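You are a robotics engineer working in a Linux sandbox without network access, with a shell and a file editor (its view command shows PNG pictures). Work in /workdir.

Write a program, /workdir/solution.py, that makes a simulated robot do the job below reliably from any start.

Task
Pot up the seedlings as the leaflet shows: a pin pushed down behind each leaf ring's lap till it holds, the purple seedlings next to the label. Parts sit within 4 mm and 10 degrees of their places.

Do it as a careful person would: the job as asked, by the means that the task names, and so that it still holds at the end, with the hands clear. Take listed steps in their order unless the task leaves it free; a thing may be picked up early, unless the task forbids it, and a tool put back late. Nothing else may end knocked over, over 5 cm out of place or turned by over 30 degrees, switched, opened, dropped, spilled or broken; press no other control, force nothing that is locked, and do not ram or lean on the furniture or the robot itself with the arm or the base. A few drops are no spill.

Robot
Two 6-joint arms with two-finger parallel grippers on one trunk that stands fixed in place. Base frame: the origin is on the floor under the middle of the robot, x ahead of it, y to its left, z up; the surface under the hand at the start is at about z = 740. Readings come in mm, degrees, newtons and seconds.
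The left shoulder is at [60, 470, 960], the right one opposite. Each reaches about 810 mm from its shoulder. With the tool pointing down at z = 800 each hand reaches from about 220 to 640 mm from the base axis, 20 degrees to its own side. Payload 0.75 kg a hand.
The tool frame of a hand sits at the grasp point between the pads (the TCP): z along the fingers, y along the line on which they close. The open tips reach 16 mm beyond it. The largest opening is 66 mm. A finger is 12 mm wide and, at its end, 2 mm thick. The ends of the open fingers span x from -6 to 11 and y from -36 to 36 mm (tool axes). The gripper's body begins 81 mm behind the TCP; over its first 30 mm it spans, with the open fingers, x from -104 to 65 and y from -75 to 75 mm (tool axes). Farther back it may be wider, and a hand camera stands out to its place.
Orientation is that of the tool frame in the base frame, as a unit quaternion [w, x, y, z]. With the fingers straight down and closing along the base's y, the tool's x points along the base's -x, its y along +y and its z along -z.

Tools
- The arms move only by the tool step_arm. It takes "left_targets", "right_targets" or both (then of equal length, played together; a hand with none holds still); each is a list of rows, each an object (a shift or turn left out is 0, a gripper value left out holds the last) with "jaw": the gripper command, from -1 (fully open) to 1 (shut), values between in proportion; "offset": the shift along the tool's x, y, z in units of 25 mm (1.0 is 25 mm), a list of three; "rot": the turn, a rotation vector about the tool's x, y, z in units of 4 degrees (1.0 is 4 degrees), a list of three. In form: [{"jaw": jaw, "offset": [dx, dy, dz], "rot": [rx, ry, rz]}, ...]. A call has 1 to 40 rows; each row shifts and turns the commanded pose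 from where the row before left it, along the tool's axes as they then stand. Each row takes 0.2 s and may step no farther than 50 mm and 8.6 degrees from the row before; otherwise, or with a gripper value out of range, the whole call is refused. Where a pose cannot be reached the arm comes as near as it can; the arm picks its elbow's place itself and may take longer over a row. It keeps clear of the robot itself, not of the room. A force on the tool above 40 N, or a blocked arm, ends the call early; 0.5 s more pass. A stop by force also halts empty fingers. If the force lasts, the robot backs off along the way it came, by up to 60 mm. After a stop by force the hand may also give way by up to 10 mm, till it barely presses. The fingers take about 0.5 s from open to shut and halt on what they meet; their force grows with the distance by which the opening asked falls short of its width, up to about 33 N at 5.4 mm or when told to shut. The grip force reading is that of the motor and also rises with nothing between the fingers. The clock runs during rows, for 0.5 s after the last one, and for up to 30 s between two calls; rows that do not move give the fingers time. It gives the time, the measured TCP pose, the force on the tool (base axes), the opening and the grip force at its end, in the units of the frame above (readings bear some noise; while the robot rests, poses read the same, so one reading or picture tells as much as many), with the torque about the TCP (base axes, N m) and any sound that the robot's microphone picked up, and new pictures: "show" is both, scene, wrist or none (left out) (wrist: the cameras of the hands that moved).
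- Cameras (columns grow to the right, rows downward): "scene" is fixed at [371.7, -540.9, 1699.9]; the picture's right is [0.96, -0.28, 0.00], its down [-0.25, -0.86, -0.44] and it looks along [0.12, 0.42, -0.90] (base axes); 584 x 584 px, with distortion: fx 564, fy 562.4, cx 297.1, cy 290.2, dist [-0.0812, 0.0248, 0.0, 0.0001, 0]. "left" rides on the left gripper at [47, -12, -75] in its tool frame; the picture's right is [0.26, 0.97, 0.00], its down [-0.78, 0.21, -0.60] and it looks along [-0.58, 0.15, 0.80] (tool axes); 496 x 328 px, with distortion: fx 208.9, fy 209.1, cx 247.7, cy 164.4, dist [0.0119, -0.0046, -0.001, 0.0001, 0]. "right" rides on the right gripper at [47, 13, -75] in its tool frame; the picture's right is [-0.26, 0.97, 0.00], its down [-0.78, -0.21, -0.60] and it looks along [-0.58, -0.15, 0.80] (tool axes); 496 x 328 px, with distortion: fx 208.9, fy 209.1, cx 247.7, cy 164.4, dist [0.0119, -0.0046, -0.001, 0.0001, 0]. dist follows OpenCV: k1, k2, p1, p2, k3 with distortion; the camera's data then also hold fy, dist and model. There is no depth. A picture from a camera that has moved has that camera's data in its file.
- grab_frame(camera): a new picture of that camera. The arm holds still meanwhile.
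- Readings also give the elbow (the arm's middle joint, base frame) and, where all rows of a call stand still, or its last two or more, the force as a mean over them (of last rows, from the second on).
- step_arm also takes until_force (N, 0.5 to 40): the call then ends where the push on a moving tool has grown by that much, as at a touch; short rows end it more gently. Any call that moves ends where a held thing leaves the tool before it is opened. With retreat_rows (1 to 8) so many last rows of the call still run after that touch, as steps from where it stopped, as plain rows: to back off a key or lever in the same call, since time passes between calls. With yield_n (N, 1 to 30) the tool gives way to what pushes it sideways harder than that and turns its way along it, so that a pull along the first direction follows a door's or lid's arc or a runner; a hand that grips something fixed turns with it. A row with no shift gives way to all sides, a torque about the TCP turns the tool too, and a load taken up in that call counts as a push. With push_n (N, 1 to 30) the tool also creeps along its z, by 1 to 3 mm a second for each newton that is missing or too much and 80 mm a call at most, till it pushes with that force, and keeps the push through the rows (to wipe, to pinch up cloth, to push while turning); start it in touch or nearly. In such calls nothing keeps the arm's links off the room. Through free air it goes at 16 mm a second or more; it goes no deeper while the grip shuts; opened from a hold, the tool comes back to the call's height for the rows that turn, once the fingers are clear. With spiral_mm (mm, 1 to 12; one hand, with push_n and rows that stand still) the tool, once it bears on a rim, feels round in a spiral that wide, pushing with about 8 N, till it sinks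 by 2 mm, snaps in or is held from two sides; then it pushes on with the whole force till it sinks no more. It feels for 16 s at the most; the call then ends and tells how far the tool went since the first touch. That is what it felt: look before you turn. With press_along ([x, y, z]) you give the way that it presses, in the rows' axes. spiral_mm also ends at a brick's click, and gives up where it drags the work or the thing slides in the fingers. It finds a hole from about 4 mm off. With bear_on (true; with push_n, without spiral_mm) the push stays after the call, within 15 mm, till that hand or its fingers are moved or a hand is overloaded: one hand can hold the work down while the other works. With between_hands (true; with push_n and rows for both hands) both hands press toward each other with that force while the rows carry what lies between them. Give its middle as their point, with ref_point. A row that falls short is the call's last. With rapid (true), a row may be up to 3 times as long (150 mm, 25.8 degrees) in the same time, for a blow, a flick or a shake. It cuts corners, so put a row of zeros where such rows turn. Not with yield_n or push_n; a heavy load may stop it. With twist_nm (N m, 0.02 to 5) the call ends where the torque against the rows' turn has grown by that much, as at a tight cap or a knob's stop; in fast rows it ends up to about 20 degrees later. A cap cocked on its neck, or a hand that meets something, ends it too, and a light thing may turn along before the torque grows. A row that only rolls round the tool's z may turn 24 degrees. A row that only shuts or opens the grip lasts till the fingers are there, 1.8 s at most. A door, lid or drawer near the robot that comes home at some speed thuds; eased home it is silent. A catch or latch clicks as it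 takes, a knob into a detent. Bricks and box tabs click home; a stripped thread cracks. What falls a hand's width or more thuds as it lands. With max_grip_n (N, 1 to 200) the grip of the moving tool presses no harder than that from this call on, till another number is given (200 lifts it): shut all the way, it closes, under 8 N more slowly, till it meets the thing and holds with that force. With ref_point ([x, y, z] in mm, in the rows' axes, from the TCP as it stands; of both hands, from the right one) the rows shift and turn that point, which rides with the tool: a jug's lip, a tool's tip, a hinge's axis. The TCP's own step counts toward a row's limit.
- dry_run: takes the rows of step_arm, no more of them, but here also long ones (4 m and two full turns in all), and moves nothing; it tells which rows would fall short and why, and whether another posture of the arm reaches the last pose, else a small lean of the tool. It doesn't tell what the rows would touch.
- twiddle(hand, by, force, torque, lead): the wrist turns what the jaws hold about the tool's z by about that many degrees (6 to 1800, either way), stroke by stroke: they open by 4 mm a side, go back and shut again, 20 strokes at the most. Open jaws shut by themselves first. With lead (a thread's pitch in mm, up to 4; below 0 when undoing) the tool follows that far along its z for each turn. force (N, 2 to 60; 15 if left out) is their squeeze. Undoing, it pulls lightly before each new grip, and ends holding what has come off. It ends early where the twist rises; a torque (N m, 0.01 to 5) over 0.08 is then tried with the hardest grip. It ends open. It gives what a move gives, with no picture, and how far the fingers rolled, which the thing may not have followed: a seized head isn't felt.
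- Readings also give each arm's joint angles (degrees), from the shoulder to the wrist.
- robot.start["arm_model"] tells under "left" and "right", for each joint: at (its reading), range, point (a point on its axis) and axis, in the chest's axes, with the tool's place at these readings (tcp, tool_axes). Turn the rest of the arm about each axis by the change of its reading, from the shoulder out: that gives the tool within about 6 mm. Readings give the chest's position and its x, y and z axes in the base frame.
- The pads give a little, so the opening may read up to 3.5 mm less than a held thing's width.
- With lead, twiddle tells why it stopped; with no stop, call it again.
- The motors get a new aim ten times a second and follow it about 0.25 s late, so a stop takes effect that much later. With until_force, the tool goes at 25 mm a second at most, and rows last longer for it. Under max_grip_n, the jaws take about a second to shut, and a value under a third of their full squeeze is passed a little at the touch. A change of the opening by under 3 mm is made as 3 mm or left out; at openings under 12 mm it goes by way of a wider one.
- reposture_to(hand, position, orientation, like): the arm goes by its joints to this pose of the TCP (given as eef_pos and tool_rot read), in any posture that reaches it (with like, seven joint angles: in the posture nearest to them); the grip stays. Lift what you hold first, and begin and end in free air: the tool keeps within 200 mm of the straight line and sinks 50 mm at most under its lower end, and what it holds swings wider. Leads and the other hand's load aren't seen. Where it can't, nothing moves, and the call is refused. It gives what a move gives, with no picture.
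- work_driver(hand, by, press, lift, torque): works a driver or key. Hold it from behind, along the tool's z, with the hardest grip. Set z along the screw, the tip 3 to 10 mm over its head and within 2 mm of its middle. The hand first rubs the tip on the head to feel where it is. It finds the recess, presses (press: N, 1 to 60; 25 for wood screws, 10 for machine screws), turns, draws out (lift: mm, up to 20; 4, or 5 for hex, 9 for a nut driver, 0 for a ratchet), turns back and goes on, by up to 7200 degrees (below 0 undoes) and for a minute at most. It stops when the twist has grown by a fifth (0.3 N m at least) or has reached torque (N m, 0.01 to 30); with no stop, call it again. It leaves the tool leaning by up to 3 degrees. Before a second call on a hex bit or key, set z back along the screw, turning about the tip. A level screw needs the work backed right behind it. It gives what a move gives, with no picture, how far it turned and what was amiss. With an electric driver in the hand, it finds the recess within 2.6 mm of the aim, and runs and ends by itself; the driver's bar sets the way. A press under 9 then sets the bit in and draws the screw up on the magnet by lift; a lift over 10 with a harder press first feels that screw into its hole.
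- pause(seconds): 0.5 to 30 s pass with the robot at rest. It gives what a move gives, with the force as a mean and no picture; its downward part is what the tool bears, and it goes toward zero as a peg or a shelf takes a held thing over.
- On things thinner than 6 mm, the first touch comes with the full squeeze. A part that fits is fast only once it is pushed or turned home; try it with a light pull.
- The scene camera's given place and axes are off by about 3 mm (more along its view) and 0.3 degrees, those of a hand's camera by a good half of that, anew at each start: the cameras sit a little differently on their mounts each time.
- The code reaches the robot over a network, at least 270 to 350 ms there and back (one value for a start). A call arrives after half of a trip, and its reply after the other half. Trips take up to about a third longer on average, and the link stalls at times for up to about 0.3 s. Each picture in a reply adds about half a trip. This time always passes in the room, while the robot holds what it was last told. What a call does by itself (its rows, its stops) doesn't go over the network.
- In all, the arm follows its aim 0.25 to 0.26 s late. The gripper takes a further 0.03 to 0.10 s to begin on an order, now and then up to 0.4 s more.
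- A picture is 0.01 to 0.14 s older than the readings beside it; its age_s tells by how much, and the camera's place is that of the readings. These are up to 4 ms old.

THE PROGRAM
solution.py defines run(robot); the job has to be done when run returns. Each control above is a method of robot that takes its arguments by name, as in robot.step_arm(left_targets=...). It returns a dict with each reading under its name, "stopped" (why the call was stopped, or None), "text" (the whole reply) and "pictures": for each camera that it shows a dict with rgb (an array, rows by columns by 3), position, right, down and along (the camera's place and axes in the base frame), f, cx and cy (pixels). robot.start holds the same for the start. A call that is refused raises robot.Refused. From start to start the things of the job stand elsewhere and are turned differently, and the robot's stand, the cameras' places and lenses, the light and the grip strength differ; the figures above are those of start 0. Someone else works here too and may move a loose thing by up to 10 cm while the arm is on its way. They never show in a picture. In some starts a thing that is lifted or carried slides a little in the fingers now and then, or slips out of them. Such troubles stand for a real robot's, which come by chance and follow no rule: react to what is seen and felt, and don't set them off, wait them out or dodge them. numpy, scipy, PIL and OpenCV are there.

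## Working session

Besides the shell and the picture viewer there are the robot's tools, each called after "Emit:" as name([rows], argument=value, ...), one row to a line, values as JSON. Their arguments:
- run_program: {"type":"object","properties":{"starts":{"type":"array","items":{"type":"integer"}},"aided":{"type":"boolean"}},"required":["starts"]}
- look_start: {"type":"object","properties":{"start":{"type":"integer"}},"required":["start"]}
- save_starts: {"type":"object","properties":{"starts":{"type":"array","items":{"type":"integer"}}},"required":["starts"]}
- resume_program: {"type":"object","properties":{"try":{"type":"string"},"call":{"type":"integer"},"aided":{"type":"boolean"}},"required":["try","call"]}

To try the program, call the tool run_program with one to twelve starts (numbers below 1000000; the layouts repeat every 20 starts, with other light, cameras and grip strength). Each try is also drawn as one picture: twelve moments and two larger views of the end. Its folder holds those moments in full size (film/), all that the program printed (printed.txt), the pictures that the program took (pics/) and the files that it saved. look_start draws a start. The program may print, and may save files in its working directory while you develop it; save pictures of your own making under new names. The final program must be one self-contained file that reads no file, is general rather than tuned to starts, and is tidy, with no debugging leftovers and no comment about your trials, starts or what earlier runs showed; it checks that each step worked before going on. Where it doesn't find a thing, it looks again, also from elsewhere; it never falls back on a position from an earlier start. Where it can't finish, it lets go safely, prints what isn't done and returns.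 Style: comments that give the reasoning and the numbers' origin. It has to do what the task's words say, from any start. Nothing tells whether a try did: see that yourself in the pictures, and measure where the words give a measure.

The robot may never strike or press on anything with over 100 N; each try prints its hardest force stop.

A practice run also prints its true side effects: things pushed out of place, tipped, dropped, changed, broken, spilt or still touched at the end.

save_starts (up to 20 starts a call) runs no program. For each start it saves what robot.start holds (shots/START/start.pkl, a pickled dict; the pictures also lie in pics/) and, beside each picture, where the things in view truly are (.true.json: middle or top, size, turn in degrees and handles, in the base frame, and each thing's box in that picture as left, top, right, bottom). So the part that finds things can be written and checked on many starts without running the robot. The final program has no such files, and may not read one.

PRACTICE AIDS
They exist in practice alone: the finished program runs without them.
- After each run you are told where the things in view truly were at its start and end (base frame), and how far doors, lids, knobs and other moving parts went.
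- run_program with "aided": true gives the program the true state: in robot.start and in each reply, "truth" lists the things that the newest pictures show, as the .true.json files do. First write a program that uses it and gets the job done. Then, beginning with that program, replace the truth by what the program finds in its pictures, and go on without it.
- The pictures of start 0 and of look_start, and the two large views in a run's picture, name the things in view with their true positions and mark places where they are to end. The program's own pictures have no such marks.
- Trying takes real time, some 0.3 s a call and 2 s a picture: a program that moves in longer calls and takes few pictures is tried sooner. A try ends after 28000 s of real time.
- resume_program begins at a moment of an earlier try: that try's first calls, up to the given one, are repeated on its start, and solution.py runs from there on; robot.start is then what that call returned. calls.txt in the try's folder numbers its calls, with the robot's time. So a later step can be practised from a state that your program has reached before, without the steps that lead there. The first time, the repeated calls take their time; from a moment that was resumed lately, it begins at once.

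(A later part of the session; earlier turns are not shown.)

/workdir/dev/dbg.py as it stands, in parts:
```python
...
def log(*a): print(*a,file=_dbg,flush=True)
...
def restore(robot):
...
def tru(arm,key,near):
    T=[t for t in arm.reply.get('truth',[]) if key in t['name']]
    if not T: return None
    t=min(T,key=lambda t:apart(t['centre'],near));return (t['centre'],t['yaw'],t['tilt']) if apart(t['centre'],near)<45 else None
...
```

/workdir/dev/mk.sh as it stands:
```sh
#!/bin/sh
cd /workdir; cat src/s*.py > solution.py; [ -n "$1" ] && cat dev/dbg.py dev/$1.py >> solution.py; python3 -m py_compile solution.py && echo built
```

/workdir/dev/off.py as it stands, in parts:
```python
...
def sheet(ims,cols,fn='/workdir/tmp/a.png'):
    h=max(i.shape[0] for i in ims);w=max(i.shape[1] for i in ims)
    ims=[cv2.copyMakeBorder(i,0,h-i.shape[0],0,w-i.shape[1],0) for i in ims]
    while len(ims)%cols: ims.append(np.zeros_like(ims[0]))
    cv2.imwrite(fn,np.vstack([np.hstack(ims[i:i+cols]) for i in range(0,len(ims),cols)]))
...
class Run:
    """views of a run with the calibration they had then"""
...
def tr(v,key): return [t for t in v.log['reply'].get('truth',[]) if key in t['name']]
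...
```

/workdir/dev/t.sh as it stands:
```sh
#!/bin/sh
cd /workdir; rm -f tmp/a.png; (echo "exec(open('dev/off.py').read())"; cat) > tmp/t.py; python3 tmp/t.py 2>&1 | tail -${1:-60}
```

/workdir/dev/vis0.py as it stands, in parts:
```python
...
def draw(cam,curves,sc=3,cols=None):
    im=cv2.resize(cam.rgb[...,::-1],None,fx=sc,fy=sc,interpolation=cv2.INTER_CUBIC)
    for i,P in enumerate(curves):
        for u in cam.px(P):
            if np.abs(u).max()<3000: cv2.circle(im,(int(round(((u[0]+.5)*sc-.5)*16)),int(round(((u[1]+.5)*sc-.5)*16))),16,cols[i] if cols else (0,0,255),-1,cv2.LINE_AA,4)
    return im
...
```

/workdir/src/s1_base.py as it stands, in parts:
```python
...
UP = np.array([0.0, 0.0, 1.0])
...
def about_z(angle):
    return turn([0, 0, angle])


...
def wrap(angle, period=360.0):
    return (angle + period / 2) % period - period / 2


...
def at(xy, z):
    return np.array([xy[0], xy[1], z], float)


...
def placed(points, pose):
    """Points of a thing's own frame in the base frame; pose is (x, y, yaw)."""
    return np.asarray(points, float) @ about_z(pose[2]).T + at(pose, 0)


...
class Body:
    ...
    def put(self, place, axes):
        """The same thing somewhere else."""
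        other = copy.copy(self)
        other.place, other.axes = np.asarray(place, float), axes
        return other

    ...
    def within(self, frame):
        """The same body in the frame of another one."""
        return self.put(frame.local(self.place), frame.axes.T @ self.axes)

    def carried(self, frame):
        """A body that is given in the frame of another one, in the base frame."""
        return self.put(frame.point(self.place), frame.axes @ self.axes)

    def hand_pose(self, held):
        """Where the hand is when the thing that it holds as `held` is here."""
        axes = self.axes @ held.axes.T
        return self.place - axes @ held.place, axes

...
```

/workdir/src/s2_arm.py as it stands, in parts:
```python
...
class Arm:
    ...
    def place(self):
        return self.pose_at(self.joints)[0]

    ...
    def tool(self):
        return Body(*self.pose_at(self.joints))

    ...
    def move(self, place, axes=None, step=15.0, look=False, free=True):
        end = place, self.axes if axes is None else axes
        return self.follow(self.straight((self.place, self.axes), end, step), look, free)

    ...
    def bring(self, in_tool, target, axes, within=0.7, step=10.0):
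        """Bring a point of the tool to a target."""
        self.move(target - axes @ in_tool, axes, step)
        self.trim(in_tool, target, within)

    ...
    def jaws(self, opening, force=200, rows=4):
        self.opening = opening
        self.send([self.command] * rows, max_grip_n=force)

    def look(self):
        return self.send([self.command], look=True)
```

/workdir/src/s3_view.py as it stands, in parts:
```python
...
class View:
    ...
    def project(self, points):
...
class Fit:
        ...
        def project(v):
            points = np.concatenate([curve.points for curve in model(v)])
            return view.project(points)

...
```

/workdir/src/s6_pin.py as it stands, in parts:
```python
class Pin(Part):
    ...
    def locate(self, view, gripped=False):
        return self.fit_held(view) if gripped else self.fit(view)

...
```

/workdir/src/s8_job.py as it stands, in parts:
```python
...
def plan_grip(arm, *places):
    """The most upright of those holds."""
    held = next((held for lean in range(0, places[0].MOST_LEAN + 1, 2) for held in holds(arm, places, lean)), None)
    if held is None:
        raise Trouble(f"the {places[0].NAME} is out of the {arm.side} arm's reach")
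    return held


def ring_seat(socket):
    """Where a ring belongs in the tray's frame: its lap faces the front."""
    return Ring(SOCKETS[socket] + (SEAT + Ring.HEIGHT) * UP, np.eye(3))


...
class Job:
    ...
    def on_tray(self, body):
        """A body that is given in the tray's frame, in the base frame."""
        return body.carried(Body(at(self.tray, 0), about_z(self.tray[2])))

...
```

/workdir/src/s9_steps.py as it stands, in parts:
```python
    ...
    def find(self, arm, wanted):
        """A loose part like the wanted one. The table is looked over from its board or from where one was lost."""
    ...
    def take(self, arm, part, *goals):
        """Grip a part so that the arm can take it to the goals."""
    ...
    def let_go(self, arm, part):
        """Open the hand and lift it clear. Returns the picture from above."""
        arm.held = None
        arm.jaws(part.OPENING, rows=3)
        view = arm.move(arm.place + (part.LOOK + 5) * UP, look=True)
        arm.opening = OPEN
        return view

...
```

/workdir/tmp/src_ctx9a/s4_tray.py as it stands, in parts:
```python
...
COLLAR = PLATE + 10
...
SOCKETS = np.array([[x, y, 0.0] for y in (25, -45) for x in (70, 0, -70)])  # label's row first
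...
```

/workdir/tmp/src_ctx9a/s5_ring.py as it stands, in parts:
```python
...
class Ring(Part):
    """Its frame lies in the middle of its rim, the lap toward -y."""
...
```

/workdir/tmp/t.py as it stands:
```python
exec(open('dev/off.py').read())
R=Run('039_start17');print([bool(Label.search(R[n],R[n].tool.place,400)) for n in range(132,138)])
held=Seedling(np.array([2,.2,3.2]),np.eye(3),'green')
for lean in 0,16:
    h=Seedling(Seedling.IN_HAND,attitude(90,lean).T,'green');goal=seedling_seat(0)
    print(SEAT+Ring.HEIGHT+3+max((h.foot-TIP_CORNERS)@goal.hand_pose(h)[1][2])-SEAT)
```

```bash
cd /workdir && dev/t.sh <<'E'
R=Run('041_start27');ims=[]
for n in (32,33,34,35,36,38,39,46,47,48,50,53):
    v=R[n]
    T=[t for t in tr(v,'tray')]
    print(n,[(t['centre'],t['yaw']) for t in T],[(t['centre'],t['yaw'],t['tilt']) for t in tr(v,'ring') if t['centre'][1]<250])
    t=T[0];c=at(placed(SOCKETS[2],[*t['centre'][:2],t['yaw']]),COLLAR+10);u=v.project(c)
    x=int(np.clip(u[0]-70,0,496-140));y=int(np.clip(u[1]-65,0,328-130))
    ims.append(draw(v,sc=3,crop=(x,y,x+140,y+130),gain=1.4,text=n))
sheet(ims,4)
E
```

```text
32 [([431.0, 148.0, 757.0], -177.0)] [([433.0, 126.0, 771.0], -177.0, 0), ([364.0, 121.0, 771.0], -179.0, 0), ([503.0, 129.0, 805.0], -177.0, 0)]
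33 [([431.0, 148.0, 757.0], -177.0)] [([433.0, 126.0, 771.0], -177.0, 0), ([364.0, 121.0, 771.0], -179.0, 0), ([504.0, 129.0, 786.0], -178.0, 0)]
34 [([431.0, 148.0, 757.0], -177.0)] [([433.0, 126.0, 771.0], -177.0, 0), ([364.0, 121.0, 771.0], -179.0, 0), ([505.0, 132.0, 771.0], -179.0, 1)]
35 [([431.0, 148.0, 757.0], -177.0)] [([433.0, 126.0, 771.0], -177.0, 0), ([364.0, 121.0, 771.0], -179.0, 0), ([505.0, 132.0, 771.0], -179.0, 1)]
36 [([431.0, 148.0, 757.0], -177.0)] [([433.0, 126.0, 771.0], -177.0, 0), ([364.0, 121.0, 771.0], -179.0, 0), ([505.0, 132.0, 771.0], -179.0, 1)]
38 [([431.0, 148.0, 757.0], -177.0)] [([433.0, 126.0, 771.0], -177.0, 0), ([364.0, 121.0, 771.0], -179.0, 0), ([505.0, 132.0, 771.0], -179.0, 1)]
39 [([443.0, 145.0, 757.0], -175.0)] [([444.0, 122.0, 771.0], -177.0, 0), ([376.0, 117.0, 771.0], -175.0, 0), ([517.0, 132.0, 771.0], -177.0, 1)]
46 [([443.0, 145.0, 757.0], -175.0)] [([444.0, 122.0, 771.0], -177.0, 0), ([376.0, 117.0, 771.0], -175.0, 0), ([513.0, 130.0, 806.0], -175.0, 0), ([517.0, 132.0, 771.0], -177.0, 1)]
47 [([443.0, 145.0, 757.0], -175.0)] [([444.0, 122.0, 771.0], -177.0, 0), ([376.0, 117.0, 771.0], -175.0, 0), ([515.0, 127.0, 805.0], -176.0, 1), ([517.0, 132.0, 771.0], -177.0, 1)]
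48 [([443.0, 145.0, 757.0], -175.0)] [([444.0, 122.0, 771.0], -177.0, 0), ([376.0, 117.0, 771.0], -175.0, 0), ([435.0, 8.0, 757.0], -138.0, 90), ([517.0, 132.0, 771.0], -177.0, 1)]
50 [([443.0, 145.0, 757.0], -175.0)] [([444.0, 122.0, 771.0], -177.0, 0), ([376.0, 117.0, 771.0], -175.0, 0), ([435.0, 8.0, 757.0], -138.0, 90), ([517.0, 132.0, 771.0], -177.0, 1)]
53 [([448.0, 141.0, 757.0], -174.0)] [([450.0, 119.0, 771.0], -172.0, 0), ([382.0, 111.0, 771.0], -175.0, 0), ([435.0, 8.0, 757.0], -138.0, 90), ([522.0, 129.0, 771.0], -176.0, 1)]
```

View /workdir/tmp/a.png

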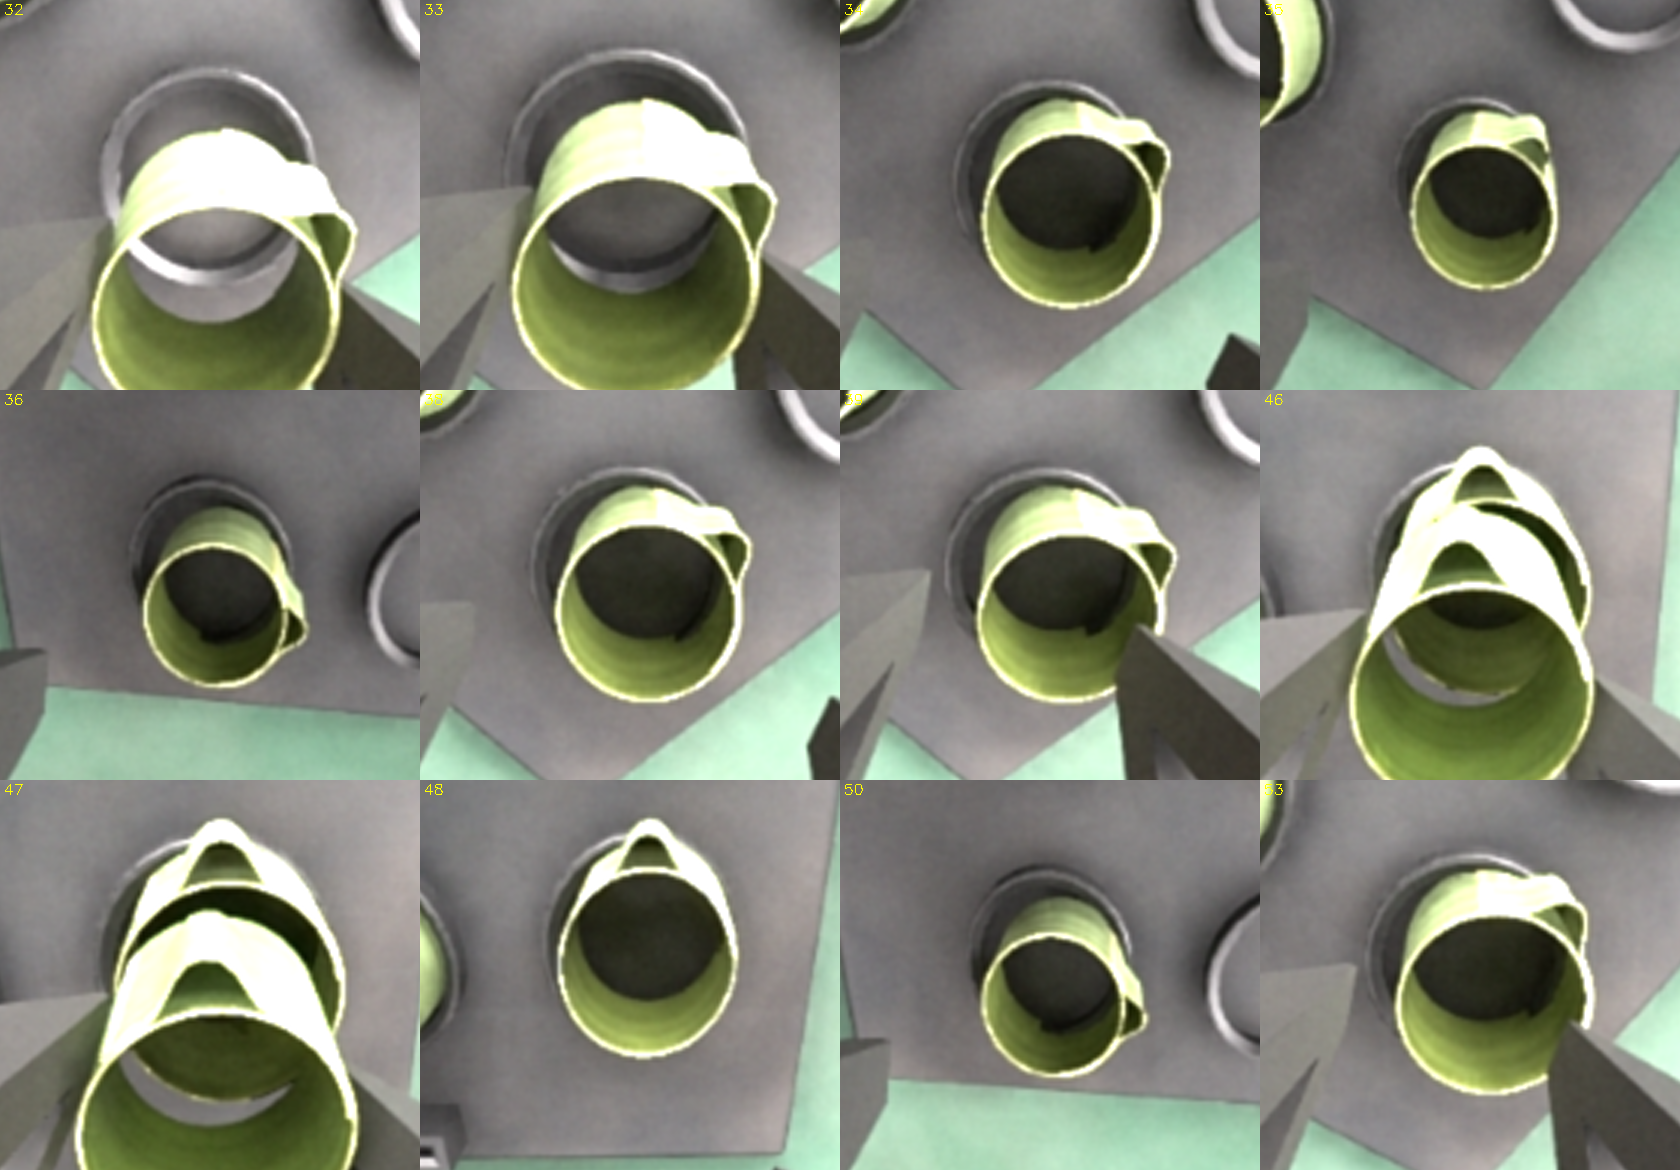

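```bash
cd /workdir && for r in 037_start7 040_start20 037_start10; do echo == $r; sed 's/array//g; s/np\.//g' runs/$r/dbg.txt | grep -v "  view" | grep -m1 -B11 -A6 "check TROUBLE the ring sits" | cut -c1-180; done; ls dev; grep -l -i "wall\|pinch" dev/*.py
```

```text
== 037_start7
 trim [-1.13 -0.51 -0.9 ] -> [ 0.18 -0.18 -0.51] 1.7s
 STOP left stopped in row 4 (left hand): the held thing left the tool; the commanded pose is now the  [541.81 520.08 784.31] 34.6 0.8
take ('ring', 'at', (([536.9, 518.8, 783.7]), -108.4, 0.0), 'true', ([529.0, 521.0, 765.0], -107.0, 0), 'lean 0', 'w', 34.6)
carry (([ 3.8, -0. ,  0.8]), ([ 0.2,  0.1, -0.9]), 'sh 0.89', 'w', 34.6)
track_tray (1.0, ([ 424.3,  107.4, -179.4]))
carry (([ 3.9, -0.1,  0.4]), ([ 0.7,  0.3, -0.4]), 'sh 0.87', 'w', 34.6)
track_tray (0.7, ([ 424.6,  107.8, -179.3]))
 trim [-0.02 -0.26 -0.63] -> [-0.02 -0.26 -0.63] 0.0s
 trim [-0.02 -0.26 -7.63] -> [-0.46  0.17  0.36] 2.3s
track_tray (0.1, ([ 424.7,  107.8, -179.3]))
track_tray (0.3, ([ 424.6,  107.7, -179.3]))
check TROUBLE the ring sits 6.7 mm and 14 degrees off
FAILED ring 3 the ring sits 6.7 mm and 14 degrees off
## ring 3 t=319
find ('ring', None, (([350.7, 156.1, 791.8]), -179.5, 14.0), 1)
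 trim [-0.37  0.81  0.88] -> [-0.37  0.81  0.88] 0.0s
take ('ring', 'at', (([350.6, 156.1, 793.6]), -176.0, 0.0), 'true', ([352.0, 156.0, 774.0], -178.0, 13), 'lean 0', 'w', 35.1)
carry (([4.3, 0. , 0.7]), ([-10.7,  -8.2,   2.6]), 'sh 0.92', 'w', 35.1)
== 040_start20
 trim [-1.13 -0.19  0.1 ] -> [-1.13 -0.19  0.1 ] 0.0s
 STOP left stopped in row 5 (left hand): the held thing left the tool; the commanded pose is now the  [380.43 389.93 784.07] 34.8 1.7
take ('ring', 'at', (([377.2, 387.3, 784.2]), -79.5, 0.0), 'true', ([377.0, 390.0, 766.0], -78.0, 1), 'lean 1', 'w', 34.5)
carry (([ 4.2,  0.1, -0.1]), ([-0.7,  0.5, -1.3]), 'sh 0.90', 'w', 34.5)
track_tray (1.4, ([ 426.8,   79.7, -178.7]))
carry (([4.2, 0.1, 0.1]), ([-0.1,  0.3,  0.1]), 'sh 0.88', 'w', 34.5)
track_tray (0.3, ([ 426.7,   79.6, -178.8]))
 trim [-0.77 -1.74  1.91] -> [-0.29 -0.24 -1.86] 8.1s
 trim [-0.29 -0.24 -8.86] -> [ 0.92 -0.19  0.62] 7.2s
track_tray (2.3, ([ 425.5,   80.6, -178.4]))
track_tray (2.1, ([ 426.9,   79.3, -178.5]))
check TROUBLE the ring sits 6.3 mm and 11 degrees off
FAILED ring 5 the ring sits 6.3 mm and 11 degrees off
## ring 5 t=489
find ('ring', None, (([492.7, 129.5, 792.4]), -178.7, 11.3), 1)
 trim [-1.41 -0.02 -0.26] -> [-0.69  0.7  -0.48] 1.6s
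 STOP left stopped in row 6 (left hand): the held thing left the tool; the commanded pose is now the  [495.46 126.94 792.87] 35.0 0.9
take ('ring', 'at', (([492.6, 129.9, 792.1]), -175.1, 0.0), 'true', ([496.0, 133.0, 773.0], -176.0, 7), 'lean 0', 'w', 35.0)
== 037_start10
 trim [-1.26  0.74  0.2 ] -> [-0.63  0.01 -0.02] 1.6s
 STOP left stopped in row 5 (left hand): the held thing left the tool; the commanded pose is now the  [437.77 306.22 782.64] 34.8 1.7
take ('ring', 'at', (([435.8, 303. , 782.5]), -61.1, 0.0), 'true', ([439.0, 293.0, 765.0], -61.0, 0), 'lean 0', 'w', 34.8)
carry (([ 4.9,  0.1, -0.2]), ([ 0.6,  0.6, -0.9]), 'sh 0.93', 'w', 34.8)
track_tray (1.2, ([ 340.5,   30.4, -178.8]))
carry (([ 4.9,  0.1, -0.3]), ([-0.3,  0.1, -0.2]), 'sh 0.92', 'w', 34.8)
track_tray (0.3, ([ 340.5,   30.4, -178.9]))
 trim [-1.34 -0.53  1.75] -> [-0.17 -0.22  0.22] 4.8s
 trim [-0.17 -0.22 -6.78] -> [-0.17  0.89 -0.85] 2.1s
track_tray (0.6, ([ 340.4,   30.8, -178.9]))
track_tray (0.9, ([ 340.4,   30. , -178.8]))
check TROUBLE the ring sits 1.5 mm and 9 degrees off
FAILED ring 1 the ring sits 1.5 mm and 9 degrees off
## ring 1 t=262
find ('ring', None, (([340.7,   4.1, 788.3]), 174.1, 0.4), 3)
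 trim [ 0.64 -0.31  0.34] -> [ 0.64 -0.31  0.34] 0.0s
 STOP left stopped in row 4 (left hand): the held thing left the tool; the commanded pose is now the  [342.51   0.74 788.57] 35.1 1.7
take ('ring', 'at', (([341.1,   4. , 788.4]), 172.6, 0.0), 'true', ([341.0, 0.0, 771.0], 173.0, 1), 'lean 0', 'w', 35.1)
dbg.py
e1.py
e10.py
e11.py
e12.py
e13.py
e14.py
e2.py
e20.py
e21.py
e3.py
e4.py
e5.py
e6.py
e7.py
e8.py
e9.py
kin.py
last.sh
lib0.py
mk.sh
mont.py
off.py
pins.py
plot.py
seg.sh
state.py
sub.py
t.sh
trayfit.py
vis0.py
yaws.py
```

```bash
cd /workdir && for r in 041_start25 041_start26; do echo == $r; sed 's/array//g; s/np\.//g' runs/$r/dbg.txt | sed -n '/## pin 0/,/## seedling 0/p' | grep -v "  view\|  bear\|trim\|^ease\|SOUND\|track_tray\|^carry\|^take ('pin\|^press" | cut -c1-170; done
```

```text
== 041_start25
## pin 0 t=460
see_board [495.52 392.17  -0.41]
see_ring ((([363.8,  82.6, 787.9]), -179.4, 1.1), False, 'tip in ring', ([ -1.1, -21.8,   5.7]))
see_ring ((([363.1,  84.7, 789.3]), -179.4, 3.2), False, 'tip in ring', ([ -0.7, -20.9,  -6.6]))
check ('ring', 0, (([ 69. ,  26.1, 787.6]), -1.9, 0.9), 'true', ([365.0, 89.0, 771.0], 178.0, 0), 'tray', [([434.0, 112.0, 757.0], -179.0)])
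## pin 1 t=515
see_ring ((([433.2,  82.9, 788.3]), -175.4, 0.7), True_, 'tip in ring', ([ -1.3, -20.9,   8.2]))
see_ring ((([432.4,  83.5, 788.6]), -175.4, 1.2), False, 'tip in ring', ([ -1.4, -19.3,   0.3]))
FAILED pin 1 the pin has missed the gap behind the lap
## pin 1 t=566
see_ring ((([432.1,  83.1, 787.8]), -175.7, 0.8), True_, 'tip in ring', ([ -0.5, -19.6,   9. ]))
see_ring ((([432.6,  83.7, 788.7]), -175.7, 1.1), False_, 'tip in ring', ([  0.8, -20.8,  -6.8]))
check TROUBLE the ring sits 1.6 mm and 1 degrees off
FAILED pin 1 the ring sits 1.6 mm and 1 degrees off
## ring 1 t=617
find ('ring', None, (([432.7,  82.9, 787.7]), 0.0, 0.9), 1)
 STOP left stopped in row 7 (left hand): the held thing left the tool; the commanded pose is now the  [434.74  78.48 787.77] 35.1 1.9
take ('ring', 'at', (([432.5,  82.9, 788. ]), 169.1, 0.0), 'true', ([434.0, 91.0, 771.0], 169.0, 1), 'lean 0', 'w', 35.1)
check ('ring', 1, (([  0.1,  25.6, 787.8]), 0.1, 1.3), 'true', ([434.0, 90.0, 771.0], -180.0, 0), 'tray', [([434.0, 112.0, 757.0], -179.0)])
CHECKPOINT ring t=659.6
## pin 2 t=660
see_ring ((([503.4,  83.9, 787.7]), 179.6, 0.5), True_, 'tip in ring', ([ -0.8, -19.9,   5.2]))
see_ring ((([503.4,  84.5, 788.1]), 179.6, 0.9), False_, 'tip in ring', ([  0.8, -20.9,  -5. ]))
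check ('ring', 2, (([-68.7,  25.3, 787.1]), 0.7, 0.4), 'true', ([503.0, 91.0, 771.0], -179.0, 0), 'tray', [([434.0, 112.0, 757.0], -179.0)])
## pin 3 t=708
see_ring ((([363., 152., 787.]), 178.8, 0.7), True_, 'tip in ring', ([ -1.8, -20.6,   8.9]))
see_ring ((([360.8, 153.8, 788.2]), 178.8, 3.5), False, 'tip in ring', ([ -0.6, -20.9,  -6.5]))
check ('ring', 3, (([ 70.6, -42.9, 785.1]), 1.5, 0.7), 'true', ([362.0, 159.0, 771.0], -180.0, 0), 'tray', [([434.0, 112.0, 757.0], -179.0)])
## pin 4 t=772
see_ring ((([432.8, 153.4, 788.3]), -177.4, 0.6), False, 'tip in ring', ([ -1.2, -21.3,   7. ]))
see_ring ((([431. , 155. , 789.1]), -177.4, 1.6), False_, 'tip in ring', ([ -1.3, -20.4,  -6. ]))
check ('ring', 4, (([  0.9, -43.7, 787.9]), -1.4, 0.9), 'true', ([433.0, 159.0, 771.0], 178.0, 0), 'tray', [([434.0, 112.0, 757.0], -179.0)])
## pin 5 t=818
see_ring ((([502.3, 155.7, 788.6]), -178.8, 0.8), True_, 'tip in ring', ([ -1.6, -21. ,   6.6]))
see_ring ((([502.4, 155.8, 788.8]), -178.8, 0.9), False_, 'tip in ring', ([ -0.5, -20.2,  -4.6]))
check TROUBLE the ring sits 1.0 mm and 10 degrees off
FAILED pin 5 the ring sits 1.0 mm and 10 degrees off
## ring 5 t=875
find ('ring', None, (([502.1, 154.5, 788.6]), 0.0, 1.0), 1)
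 STOP left stopped in row 5 (left hand): the held thing left the tool; the commanded pose is now the  [503.96 149.88 790.59] 34.5 1.6
take ('ring', 'at', (([501.9, 154.6, 788.8]), 170.9, 0.0), 'true', ([505.0, 160.0, 771.0], 171.0, 0), 'lean 0', 'w', 34.5)
check ('ring', 5, (([-71. , -44. , 788.2]), 1.9, 1.4), 'true', ([504.0, 160.0, 771.0], -178.0, 0), 'tray', [([434.0, 112.0, 757.0], -179.0)])
CHECKPOINT ring t=915.3
## seedling 0 t=915
== 041_start26
## pin 0 t=417
see_board [545.93 381.93  -1.6 ]
see_ring ((([414.5,  88.8, 787.9]), -178.0, 0.5), False_, 'tip in ring', ([  0.3, -22.8,   6.8]))
see_ring ((([414.6,  88.9, 788.8]), -178.0, 1.6), False, 'tip in ring', ([  0.4, -21.8,  -5.2]))
check ('ring', 0, (([ 69.6,  27.7, 787.4]), -2.4, 0.5), 'true', ([414.0, 93.0, 771.0], -180.0, 0), 'tray', [([483.0, 120.0, 757.0], -177.0)])
## pin 1 t=475
see_ring ((([484.1,  91.6, 788.9]), -178.7, 0.7), True_, 'tip in ring', ([ -1.6, -20.6,   9.4]))
see_ring ((([484.3,  91.6, 788.4]), -178.7, 0.7), False_, 'tip in ring', ([ -0.2, -21.1,  -4.2]))
check TROUBLE the ring sits 1.3 mm and 9 degrees off
FAILED pin 1 the ring sits 1.3 mm and 9 degrees off
## ring 1 t=535
find ('ring', None, (([483.6,  91.3, 789.7]), 173.4, 0.9), 1)
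 STOP left stopped in row 5 (left hand): the held thing left the tool; the commanded pose is now the  [484.29  88.79 788.48] 35.0 0.6
take ('ring', 'at', (([483.7,  90.5, 788.7]), 173.4, 0.0), 'true', ([484.0, 98.0, 771.0], 173.0, 0), 'lean 0', 'w', 35.0)
check TROUBLE the ring sits 1.4 mm and 9 degrees off
FAILED ring 1 the ring sits 1.4 mm and 9 degrees off
## ring 1 t=570
find ('ring', None, (([483.4,  91. , 786.4]), -0.0, 0.6), 1)
 STOP left stopped in row 4 (left hand): the held thing left the tool; the commanded pose is now the  [484.73  88.42 787.97] 34.8 1.5
take ('ring', 'at', (([483.1,  90.7, 787.4]), -169.4, 0.0), 'true', ([483.0, 96.0, 776.0], -167.0, 2), 'lean 1', 'w', 34.6)
check ('ring', 1, (([ -0.4,  26.6, 788.2]), 1.6, 1.0), 'true', ([484.0, 96.0, 771.0], -176.0, 0), 'tray', [([483.0, 120.0, 757.0], -177.0)])
CHECKPOINT ring t=611.5
## pin 2 t=612
see_ring ((([553.9,  95.4, 788.4]), -178.5, 0.4), True_, 'tip in ring', ([ -1.1, -21.2,   9. ]))
see_ring ((([552.9,  97.2, 789.5]), -178.5, 4.2), False, 'tip in ring', ([  0.7, -21.3,  -8.7]))
check ('ring', 2, (([-70. ,  24.8, 788.6]), -2.5, 0.5), 'true', ([555.0, 101.0, 771.0], -180.0, 0), 'tray', [([483.0, 120.0, 757.0], -177.0)])
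## pin 3 t=652
see_ring ((([409.6, 157.1, 788.7]), -177.5, 0.6), True_, 'tip in ring', ([ -2.5, -21.1,   8.6]))
see_ring ((([409.3, 157.4, 788.9]), -177.5, 0.8), False_, 'tip in ring', ([  0.8, -21.5,  -5.3]))
check TROUBLE the ring sits 1.4 mm and 12 degrees off
FAILED pin 3 the ring sits 1.4 mm and 12 degrees off
## ring 3 t=724
find ('ring', None, (([410.4, 158.3, 788.7]), -165.8, 0.9), 1)
take ('ring', 'at', (([410.1, 157.7, 789.1]), -167.0, 0.0), 'true', ([409.0, 163.0, 771.0], -165.0, 0), 'lean 0', 'w', 35.2)
check ('ring', 3, (([ 70.2, -43.9, 788.9]), 1.5, 0.8), 'true', ([411.0, 163.0, 771.0], -176.0, 0), 'tray', [([483.0, 120.0, 757.0], -177.0)])
CHECKPOINT ring t=745.8
## pin 4 t=746
see_ring ((([481.2, 160.5, 788.8]), -178.1, 0.9), False, 'tip in ring', ([  0.9, -21.8,   8.7]))
see_ring ((([481. , 161. , 788.6]), -178.1, 0.8), False_, 'tip in ring', ([ -0. , -20.7,  -4.7]))
check ('ring', 4, (([  0.4, -44.3, 788.5]), -1.0, 0.6), 'true', ([481.0, 166.0, 771.0], -178.0, 0), 'tray', [([483.0, 120.0, 757.0], -177.0)])
## pin 5 t=801
see_ring ((([551. , 163.8, 787.7]), 178.4, 0.5), False, 'tip in ring', ([  3. , -24.3,   6.1]))
see_ring ((([550. , 164.5, 788.2]), 178.4, 1.9), False, 'tip in ring', ([ -0.3, -20.7,  -6.8]))
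check TROUBLE the ring sits 1.2 mm and 16 degrees off
FAILED pin 5 the ring sits 1.2 mm and 16 degrees off
## ring 5 t=860
find ('ring', None, (([549.9, 164.7, 787.7]), 0.0, 0.9), 1)
take TROUBLE the ring is out of the left arm's reach
FAILED ring 5 the ring is out of the left arm's reach
## ring 5 t=864
find ('ring', None, (([549.8, 164. , 787.5]), -0.0, 0.7), 1)
take TROUBLE the ring is out of the left arm's reach
FAILED ring 5 the ring is out of the left arm's reach
## ring 5 t=866
find ('ring', None, (([549.8, 164.5, 787.3]), 166.6, 0.7), 1)
 STOP left stopped in row 4 (left hand): the held thing left the tool; the commanded pose is now the  [552.05 160.29 791.98] 34.4 1.4
take ('ring', 'at', (([549.7, 163.7, 788.2]), 166.0, 0.0), 'true', ([552.0, 170.0, 773.0], 167.0, 2), 'lean 2', 'w', 34.4)
check ('ring', 5, (([-71. , -44.9, 787.6]), -0.9, 0.8), 'true', ([551.0, 172.0, 771.0], -178.0, 0), 'tray', [([483.0, 120.0, 757.0], -177.0)])
CHECKPOINT ring t=891.7
## seedling 0 t=892
```

```bash
cd /workdir && sed -n 84,112p runs/041_start27/calls.txt | cut -c1-230; head -3 runs/041_start27/calls.txt | cut -c1-200
```

```text
84 275.7 s step_arm
85 278.2 s step_arm
86 281.2 s step_arm
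87 285.9 s step_arm
88 289.4 s step_arm
89 292.9 s step_arm
90 294.9 s step_arm
91 297.1 s step_arm
92 300.7 s step_arm
93 303.4 s step_arm
94 305.2 s step_arm
95 308.2 s step_arm
96 309.3 s reposture_to
97 313.3 s step_arm
98 317.3 s step_arm
99 319.6 s step_arm
100 321.6 s step_arm
101 328.9 s step_arm
102 336.3 s step_arm
103 338.3 s step_arm
104 340.5 s step_arm
105 342.1 s step_arm
106 345.0 s step_arm
107 346.4 s step_arm
108 348.9 s step_arm
109 349.9 s reposture_to
110 355.1 s step_arm
111 357.4 s step_arm
112 360.6 s step_arm
1 1.9 s reposture_to
2 3.9 s reposture_to
3 9.5 s step_arm
```

```bash
cd /workdir && sed -n 76,85p runs/041_start27/calls.txt; cat > dev/e22.py <<'E'
def run(robot):
    def show(tag,r):
        T=[(t['centre'],t['yaw'],t['tilt']) for t in r.get('truth',[]) if 'ring' in t['name'] and 480<t['centre'][0] and t['centre'][1]<200]
        print(tag,r['time'],r['left_eef_pos'],r['left_width'],r['left_grip_force'],T,(r['stopped'] or '')[:60])
    show('start',robot.start)
    show('still',robot.step_arm(left_targets=[{}],show='wrist'))
    for w in (38,41,45,58):
        show('open %d'%w,robot.step_arm(left_targets=[{'jaw':1-2*w/66}]*2,show='wrist'))
E
dev/mk.sh e22
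```

```text
76 262.2 s step_arm
77 263.8 s step_arm
78 265.5 s step_arm
79 267.1 s step_arm
80 268.7 s step_arm
81 270.3 s step_arm
82 272.4 s step_arm
83 274.0 s step_arm
84 275.7 s step_arm
85 278.2 s step_arm
built
```

Emit:
resume_program(try="041_start27", call=83, aided=true)

```text
start 27: the program ran to its end; ended at 281 s after 5 calls; force stops 0; side effects: none; picture: runs/042_start27/film.png
truly, at the start (base frame, mm): black potting tray middle [519.0, 131.0, 757.0], turned -92.0 degrees; rolled leaf ring middle [365.0, 513.0, 765.0], turned -73.0 degrees; green plug seedling middle [395.0, -65.0, 789.0], turned -90.0 degrees; rolled leaf ring middle [368.0, 438.0, 765.0], turned -128.0 degrees; green plug seedling middle [510.0, -145.0, 789.0], turned -90.0 degrees; rolled leaf ring middle [449.0, 515.0, 765.0], turned -28.0 degrees; green plug seedling middle [395.0, -225.0, 789.0], turned -90.0 degrees; rolled leaf ring middle [450.0, 439.0, 765.0], turned -83.0 degrees; purple plug seedling middle [524.0, -83.0, 789.0], turned -62.0 degrees; rolled leaf ring middle [530.0, 521.0, 765.0], turned -108.0 degrees; purple plug seedling middle [395.0, -145.0, 789.0], turned -90.0 degrees; rolled leaf ring middle [534.0, 441.0, 765.0], turned -53.0 degrees; purple plug seedling middle [510.0, -225.0, 789.0], turned -90.0 degrees; yellow row label middle [601.0, -125.0, 789.0], turned -90.0 degrees; palm rib pin middle [373.0, 359.0, 768.0], turned -178.0 degrees; parts board middle [480.0, -145.0, 754.0], turned -90.0 degrees
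truly, at the end (base frame, mm): black potting tray middle [431.0, 148.0, 757.0], turned -177.0 degrees; rolled leaf ring middle [365.0, 513.0, 765.0], turned -73.0 degrees; green plug seedling middle [395.0, -65.0, 789.0], turned -90.0 degrees; rolled leaf ring middle [368.0, 438.0, 765.0], turned -128.0 degrees; green plug seedling middle [510.0, -145.0, 789.0], turned -90.0 degrees; rolled leaf ring middle [433.0, 126.0, 771.0], turned -177.0 degrees; green plug seedling middle [395.0, -225.0, 789.0], turned -90.0 degrees; rolled leaf ring middle [364.0, 121.0, 771.0], turned -179.0 degrees; purple plug seedling middle [524.0, -83.0, 789.0], turned -62.0 degrees; rolled leaf ring middle [530.0, 521.0, 765.0], turned -108.0 degrees; purple plug seedling middle [395.0, -145.0, 789.0], turned -90.0 degrees; rolled leaf ring middle [503.0, 129.0, 771.0], turned -178.0 degrees; purple plug seedling middle [510.0, -225.0, 789.0], turned -90.0 degrees; yellow row label middle [601.0, -125.0, 789.0], turned -90.0 degrees; parts board middle [480.0, -145.0, 754.0], turned -90.0 degrees; leaflet middle [836.0, 183.0, 873.0], turned -95.0 degrees
start 274.0 [505.0, 123.2, 793.1] 35.0 1.9 [([503.0, 129.0, 776.0], -177.0, 2)] 
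still 275.1 [505.0, 123.2, 793.1] 34.8 1.1 [([503.0, 129.0, 776.0], -177.0, 2)] 
open 38 276.5 [504.7, 123.3, 794.0] 37.8 0.0 [([503.0, 129.0, 771.0], -178.0, 0)] 
open 41 277.9 [505.4, 122.7, 794.0] 40.7 0.0 [([503.0, 129.0, 771.0], -178.0, 0)] 
open 45 279.4 [505.3, 122.7, 794.0] 44.9 0.0 [([503.0, 129.0, 771.0], -178.0, 0)] 
open 58 280.8 [505.2, 122.8, 794.0] 57.9 0.0 [([503.0, 129.0, 771.0], -178.0, 0)]
```

```bash
cd /workdir && cat > dev/e22.py <<'E'
def run(robot):
    def show(tag,r):
        T=[(t['centre'],t['yaw'],t['tilt']) for t in r.get('truth',[]) if 'ring' in t['name'] and 480<t['centre'][0] and t['centre'][1]<200]
        print(tag,r['time'],r['left_eef_pos'],r['left_width'],r['left_grip_force'],T,(r['stopped'] or '')[:60])
    show('start',robot.start);print(robot.start['text'][:200],'...',robot.start['text'][-200:])
    show('still',robot.step_arm(left_targets=[{}],show='wrist'))
E
dev/mk.sh e22
```

```text
built
```

Emit:
resume_program(try="041_start27", call=84, aided=true)

```text
start 27: the program ran to its end; ended at 277 s after 1 calls; force stops 0; side effects: none; picture: runs/043_start27/film.png
truly, at the start (base frame, mm): black potting tray middle [519.0, 131.0, 757.0], turned -92.0 degrees; rolled leaf ring middle [365.0, 513.0, 765.0], turned -73.0 degrees; green plug seedling middle [395.0, -65.0, 789.0], turned -90.0 degrees; rolled leaf ring middle [368.0, 438.0, 765.0], turned -128.0 degrees; green plug seedling middle [510.0, -145.0, 789.0], turned -90.0 degrees; rolled leaf ring middle [449.0, 515.0, 765.0], turned -28.0 degrees; green plug seedling middle [395.0, -225.0, 789.0], turned -90.0 degrees; rolled leaf ring middle [450.0, 439.0, 765.0], turned -83.0 degrees; purple plug seedling middle [524.0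, -83.0, 789.0], turned -62.0 degrees; rolled leaf ring middle [530.0, 521.0, 765.0], turned -108.0 degrees; purple plug seedling middle [395.0, -145.0, 789.0], turned -90.0 degrees; rolled leaf ring middle [534.0, 441.0, 765.0], turned -53.0 degrees; purple plug seedling middle [510.0, -225.0, 789.0], turned -90.0 degrees; yellow row label middle [601.0, -125.0, 789.0], turned -90.0 degrees; palm rib pin middle [373.0, 359.0, 768.0], turned -178.0 degrees; parts board middle [480.0, -145.0, 754.0], turned -90.0 degrees
truly, at the end (base frame, mm): black potting tray middle [431.0, 148.0, 757.0], turned -177.0 degrees; rolled leaf ring middle [365.0, 513.0, 765.0], turned -73.0 degrees; green plug seedling middle [395.0, -65.0, 789.0], turned -90.0 degrees; rolled leaf ring middle [368.0, 438.0, 765.0], turned -128.0 degrees; green plug seedling middle [510.0, -145.0, 789.0], turned -90.0 degrees; rolled leaf ring middle [433.0, 126.0, 771.0], turned -177.0 degrees; green plug seedling middle [395.0, -225.0, 789.0], turned -90.0 degrees; rolled leaf ring middle [364.0, 121.0, 771.0], turned -179.0 degrees; purple plug seedling middle [524.0, -83.0, 789.0], turned -62.0 degrees; rolled leaf ring middle [530.0, 521.0, 765.0], turned -108.0 degrees; purple plug seedling middle [395.0, -145.0, 789.0], turned -90.0 degrees; rolled leaf ring middle [505.0, 132.0, 771.0], turned -179.0 degrees; purple plug seedling middle [510.0, -225.0, 789.0], turned -90.0 degrees; yellow row label middle [601.0, -125.0, 789.0], turned -90.0 degrees; parts board middle [480.0, -145.0, 754.0], turned -90.0 degrees; leaflet middle [836.0, 183.0, 873.0], turned -95.0 degrees
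start 275.7 [504.8, 123.3, 794.0] 57.9 0.0 [([505.0, 132.0, 771.0], -179.0, 1)] 
time: 275.7
left_eef_pos: [504.8, 123.3, 794.0]
left_tool_rot: [0.006, 0.439, 0.898, 0.02]
left_force: [-7.4, 6.4, 0.2]
left_mean force: [-6.97, 5.61, 0.18]
left_torque: [0.01, 0.04, -0.07]
left_width ... ]
right_elbow: [18.1, -469.9, 1262.9]
left joints allow a turn about the tool's z of: [160.0, -180.0]
chest position: [-0.1, 0.0, 959.9]
chest axes: [[1.0, 0.0, 0.0], [0.0, 1.0, 0.0], [0.0, 0.0, 1.0]]
still 276.7 [504.8, 123.3, 794.0] 57.9 0.1 [([505.0, 132.0, 771.0], -179.0, 1)]
```

```bash
cd /workdir && grep -n " 146\.3\| 14[0-9]\.[0-9] s" runs/041_start27/calls.txt; cat > dev/e23.py <<'E'
def run(robot):
    j=restore(robot);arm=j.left;seat=ring_seat(0)
    res=collections.defaultdict(list)
    n=0
    for k in range(3):
      try:
        arm.lost_at=None
        ring=j.find(arm,seat);j.take(arm,ring,j.on_tray(seat));home=arm.source
        for i in range(36):
            axes=arm.axes
            arm.move(arm.place+14*UP);v=arm.move(at(home.place,home.place[2]+5)-arm.axes@arm.held.place,step=3,look=True)
            w0,g0=arm.width,arm.reply['left_grip_force']
            a=arm.held.carried(v.tool).locate(v,gripped=True)
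            var='ABC'[n%3];n+=1
            if var=='A': arm.jaws(58,rows=3)
            if var=='B': arm.jaws(38.5,4,rows=3);arm.jaws(58,rows=3)
            if var=='C': arm.jaws(58,4,rows=5)
            v=arm.look();b=home.put(at(a.place,home.place[2]),about_z(a.yaw)).locate(v)
            if not b: log('lost',var,tru(arm,'ring',a.place));break
            d=(b.place-a.place)@v.tool.axes
            log(var,'w',w0,'g',g0,'held',a.within(v.tool).place.round(1),'up %.1f'%(a.place[2]-home.place[2]),'tilt %.1f'%a.tilt,'d',d.round(1),'yaw %.1f'%wrap(b.yaw-a.yaw));res[var].append(d[1])
            b=b.put(at(b.place,home.place[2]),about_z(b.yaw))
            held=plan_grip(arm,b)
            arm.bring(held.place,b.place,b.hand_pose(held)[1],1.2);arm.jaws(*Ring.GRIP,rows=7);arm.held=b.within(arm.tool);arm.astray=False
        j.let_go(arm,seat)
      except Exception as e: log('ERR',repr(e));j.let_go(arm,seat)
    for var,d in res.items(): print(var,len(d),np.sort(np.round(d,1)))
E
dev/mk.sh e23
```

```text
33:33 141.4 s step_arm
34:34 146.3 s step_arm
built
```

Emit:
resume_program(try="041_start27", call=34, aided=true)

```text
start 27: the program ran to its end; ended at 1808 s after 872 calls; force stops 0; side effects: none; picture: runs/044_start27/film.png
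truly, at the start (base frame, mm): black potting tray middle [519.0, 131.0, 757.0], turned -92.0 degrees; rolled leaf ring middle [365.0, 513.0, 765.0], turned -73.0 degrees; green plug seedling middle [395.0, -65.0, 789.0], turned -90.0 degrees; rolled leaf ring middle [368.0, 438.0, 765.0], turned -128.0 degrees; green plug seedling middle [510.0, -145.0, 789.0], turned -90.0 degrees; rolled leaf ring middle [449.0, 515.0, 765.0], turned -28.0 degrees; green plug seedling middle [395.0, -225.0, 789.0], turned -90.0 degrees; rolled leaf ring middle [450.0, 439.0, 765.0], turned -83.0 degrees; purple plug seedling middle [524.0, -83.0, 789.0], turned -62.0 degrees; rolled leaf ring middle [530.0, 521.0, 765.0], turned -108.0 degrees; purple plug seedling middle [395.0, -145.0, 789.0], turned -90.0 degrees; rolled leaf ring middle [534.0, 441.0, 765.0], turned -53.0 degrees; purple plug seedling middle [510.0, -225.0, 789.0], turned -90.0 degrees; yellow row label middle [601.0, -125.0, 789.0], turned -90.0 degrees; palm rib pin middle [373.0, 359.0, 768.0], turned -178.0 degrees; parts board middle [480.0, -145.0, 754.0], turned -90.0 degrees
truly, at the end (base frame, mm): black potting tray middle [431.0, 148.0, 757.0], turned -177.0 degrees; rolled leaf ring middle [365.0, 513.0, 765.0], turned -73.0 degrees; green plug seedling middle [395.0, -65.0, 789.0], turned -90.0 degrees; rolled leaf ring middle [368.0, 438.0, 765.0], turned -128.0 degrees; green plug seedling middle [510.0, -145.0, 789.0], turned -90.0 degrees; rolled leaf ring middle [452.0, 514.0, 765.0], turned -2.0 degrees; green plug seedling middle [395.0, -225.0, 789.0], turned -90.0 degrees; rolled leaf ring middle [447.0, 438.0, 765.0], turned -57.0 degrees; purple plug seedling middle [524.0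, -83.0, 789.0], turned -62.0 degrees; rolled leaf ring middle [530.0, 521.0, 765.0], turned -108.0 degrees; purple plug seedling middle [395.0, -145.0, 789.0], turned -90.0 degrees; rolled leaf ring middle [535.0, 439.0, 765.0], turned -24.0 degrees; purple plug seedling middle [510.0, -225.0, 789.0], turned -90.0 degrees; yellow row label middle [601.0, -125.0, 789.0], turned -90.0 degrees; palm rib pin middle [417.0, 360.0, 768.0], turned -178.0 degrees; palm rib pin middle [461.0, 362.0, 768.0], turned -178.0 degrees
A 36 [-1.6 -1.5 -1.5 -0.9 -0.9 -0.9 -0.8 -0.7 -0.7 -0.5 -0.3 -0.2 -0.1  0.  -0.   0.   0.1  0.1  0.2  0.3  0.3  0.3  0.4  0.4  0.7  0.7  0.7  0.9  0.9  1.   1.   1.2  1.3  1.3  1.4  1.6]
B 36 [-1.8 -0.7 -0.7 -0.7 -0.7 -0.6 -0.6 -0.5 -0.5 -0.4 -0.4 -0.3 -0.3 -0.3 -0.3 -0.2 -0.2 -0.1  0.  -0.  -0.  -0.  -0.  -0.   0.1  0.1  0.1  0.2  0.2  0.3  0.4  0.4  0.5  0.6  0.6  0.6]
C 36 [-2.2 -1.8 -1.7 -1.5 -1.4 -1.4 -1.2 -1.2 -0.9 -0.8 -0.5 -0.4 -0.3 -0.2 -0.2 -0.2 -0.1 -0.1  0.  -0.   0.   0.1  0.2  0.3  0.4  0.4  0.4  0.6  0.6  0.7  0.8  0.9  0.9  1.2  1.6  2. ]
```

```bash
cd /workdir && grep "^[ABC] " runs/044_start27/dbg.txt | awk '{print $3}' | sort -n | uniq -c | tr '\n' ';'; echo; grep "^[ABC] " runs/044_start27/dbg.txt | sed -n '1~6p' | cut -c1-140;  sed 's/array//g; s/np\.//g' runs/041_start25/dbg.txt | grep -v "  view" | grep -m1 -B5 -A8 "carry TROUBLE" | cut -c1-180; sed 's/array//g; s/np\.//g' runs/041_start26/dbg.txt | sed -n '/## ring 1 t=535/,/## ring 1 t=570/p' | cut -c1-180;  awk -F'[= ]' '$2>=545 && $2<=562' runs/041_start26/moves.txt | cut -c1-200
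```

```text
      1 33.9;     34 34.1;     23 34.3;     17 34.5;     23 34.8;      9 35.0;      1 35.2;
A w 34.8 g 0.7 held [ 3.9  0.4 -0.4] up 8.2 tilt 0.7 d [-0.8 -0.3  8.3] yaw -0.1
A w 34.8 g 1.4 held [4.1 0.4 1.2] up 6.0 tilt 0.2 d [-1.4 -0.5  6.6] yaw -0.1
A w 34.3 g 0.9 held [ 4.5 -0.1 -0.3] up 5.3 tilt 0.8 d [-2.3 -1.5  5.9] yaw -0.2
A w 34.3 g 1.0 held [ 3.8  1.3 -0.1] up 5.4 tilt 0.3 d [-1.2 -0.7  6.1] yaw -0.3
A w 34.1 g 1.0 held [ 4.  -0.7 -0.8] up 5.8 tilt 0.3 d [-2.8 -0.9  6.6] yaw -0.3
A w 34.5 g 0.7 held [ 4.1  1.1 -0.8] up 5.4 tilt 0.4 d [1.1 0.7 6. ] yaw 0.1
A w 34.8 g 0.9 held [3.1 0.5 0.6] up 4.5 tilt 0.2 d [-1.3  1.6  5.4] yaw -1.2
A w 34.5 g 1.0 held [ 4.4  1.9 -1.3] up 4.3 tilt 0.6 d [-0.5  1.   5.7] yaw 1.0
A w 35.0 g 0.5 held [3.6 0.6 1.1] up 4.4 tilt 0.7 d [ 0.2 -0.   5.6] yaw 0.7
A w 34.1 g 0.9 held [ 3.6 -0.2 -0.2] up 4.9 tilt 0.2 d [-0.7  0.7  6. ] yaw 0.2
A w 34.3 g 1.2 held [2.9 2.2 1.4] up 5.0 tilt 0.4 d [0.3 0.7 6. ] yaw -0.5
A w 34.1 g 0.9 held [ 4.5 -1.1  1.5] up 5.3 tilt 0.6 d [0.5 0.  6.3] yaw -0.7
A w 34.8 g 0.7 held [ 3.8 -0.2  0.5] up 5.2 tilt 0.4 d [ 0.4 -0.1  5.6] yaw -0.3
A w 34.5 g 0.8 held [3.4 1.8 0.3] up 4.1 tilt 0.3 d [ 0.3 -0.9  4.8] yaw -0.3
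A w 34.1 g 0.9 held [3.4 1.6 0.4] up 5.2 tilt 0.3 d [-0.2 -0.8  6.2] yaw -0.2
A w 34.1 g 1.2 held [4.6 2.1 1.1] up 3.9 tilt 0.7 d [-2.1  0.3  5.1] yaw -0.4
A w 34.1 g 1.1 held [ 3.5  0.6 -0.3] up 4.6 tilt 0.2 d [0.8 1.  5.7] yaw 0.3
A w 34.8 g 1.0 held [4.  0.  6.9] up -0.1 tilt 0.3 d [-0.6  0.3  1.5] yaw 0.1
## ring 5 t=388
find ('ring', None, (([385.3, 462.9, 785.7]), -75.1, 1.4), 1)
 trim [ 1.06 -0.82 -0.66] -> [ 0.34  0.44 -0.73] 1.7s
 STOP left stopped in row 6 (left hand): the held thing left the tool; the commanded pose is now the  [387.73 465.32 785.07] 35.1 0.1
take ('ring', 'at', (([385.2, 463.2, 784.2]), -75.4, 0.0), 'true', ([386.0, 466.0, 765.0], -73.0, 0), 'lean 1', 'w', 35.4)
carry TROUBLE the ring is no longer in the hand
FAILED ring 5 the ring is no longer in the hand
## ring 5 t=419
find ('ring', None, (([387.7, 461.9, 786.2]), -73.9, 1.4), 1)
 trim [-0.81  0.02  0.27] -> [-0.81  0.02  0.27] 0.0s
 STOP left stopped in row 5 (left hand): the held thing left the tool; the commanded pose is now the  [391.32 464.93 783.72] 34.5 1.8
take ('ring', 'at', (([388.2, 461.7, 784. ]), -72.9, 0.0), 'true', ([389.0, 465.0, 765.0], -73.0, 0), 'lean 0', 'w', 34.5)
carry (([ 4. ,  0. , -0.7]), ([-0. ,  0. , -1.2]), 'sh 0.79', 'w', 34.5)
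track_tray (0.5, ([ 432.2,  108.9, -179.3]))
## ring 1 t=535
  view 63 _follow/look_at/find t=538
find ('ring', None, (([483.6,  91.3, 789.7]), 173.4, 0.9), 1)
  view 64 _follow/take/seat_ring t=542
 trim [ 0.14 -0.55  1.01] -> [ 0.14 -0.55  1.01] 0.0s
 STOP left stopped in row 5 (left hand): the held thing left the tool; the commanded pose is now the  [484.29  88.79 788.48] 35.0 0.6
take ('ring', 'at', (([483.7,  90.5, 788.7]), 173.4, 0.0), 'true', ([484.0, 98.0, 771.0], 173.0, 0), 'lean 0', 'w', 35.0)
  view 65 _follow/let_go/seat_ring t=559
  view 66 _follow/look_at/check t=565
track_tray (1.2, ([ 483.3,  117.3, -178. ]))
  view 67 _follow/look_at/check t=570
track_tray (1.7, ([ 482.8,  116.3, -177.8]))
check TROUBLE the ring sits 1.4 mm and 9 degrees off
FAILED ring 1 the ring sits 1.4 mm and 9 degrees off
## ring 1 t=570
t=546 l want [-0.02  1.73  1.34 -0.09 -3.23 -0.2 ] short [-0.02 -0.09 -0.03 -0.03 -0.02 -0.07] mid [-0.04 -1.64  0.15 -0.04 -0.24 -0.12]
t=555 l want [ 0.04  0.02 -0.04  0.05 -0.01 -8.81] short [ 0.08  0.08 -0.11  0.07  0.19  0.25] mid [-0.04 -1.64  0.15 -0.04 -0.24 -0.12]
t=559 l want [-0.   -3.71 -2.59  0.01  6.3  -0.04] short [ 0.    1.36 -1.38  0.13  0.89  0.05] mid [-0.04 -0.81 -0.68 -0.04  0.5  -0.12]
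t=561 l want [ 0.   -1.32 -2.67  0.01  3.99 -0.03] short [-0.03 -0.01 -0.38  0.25  0.47  0.01] mid [-0.04 -0.82 -0.86  0.17  0.72 -0.12]
```

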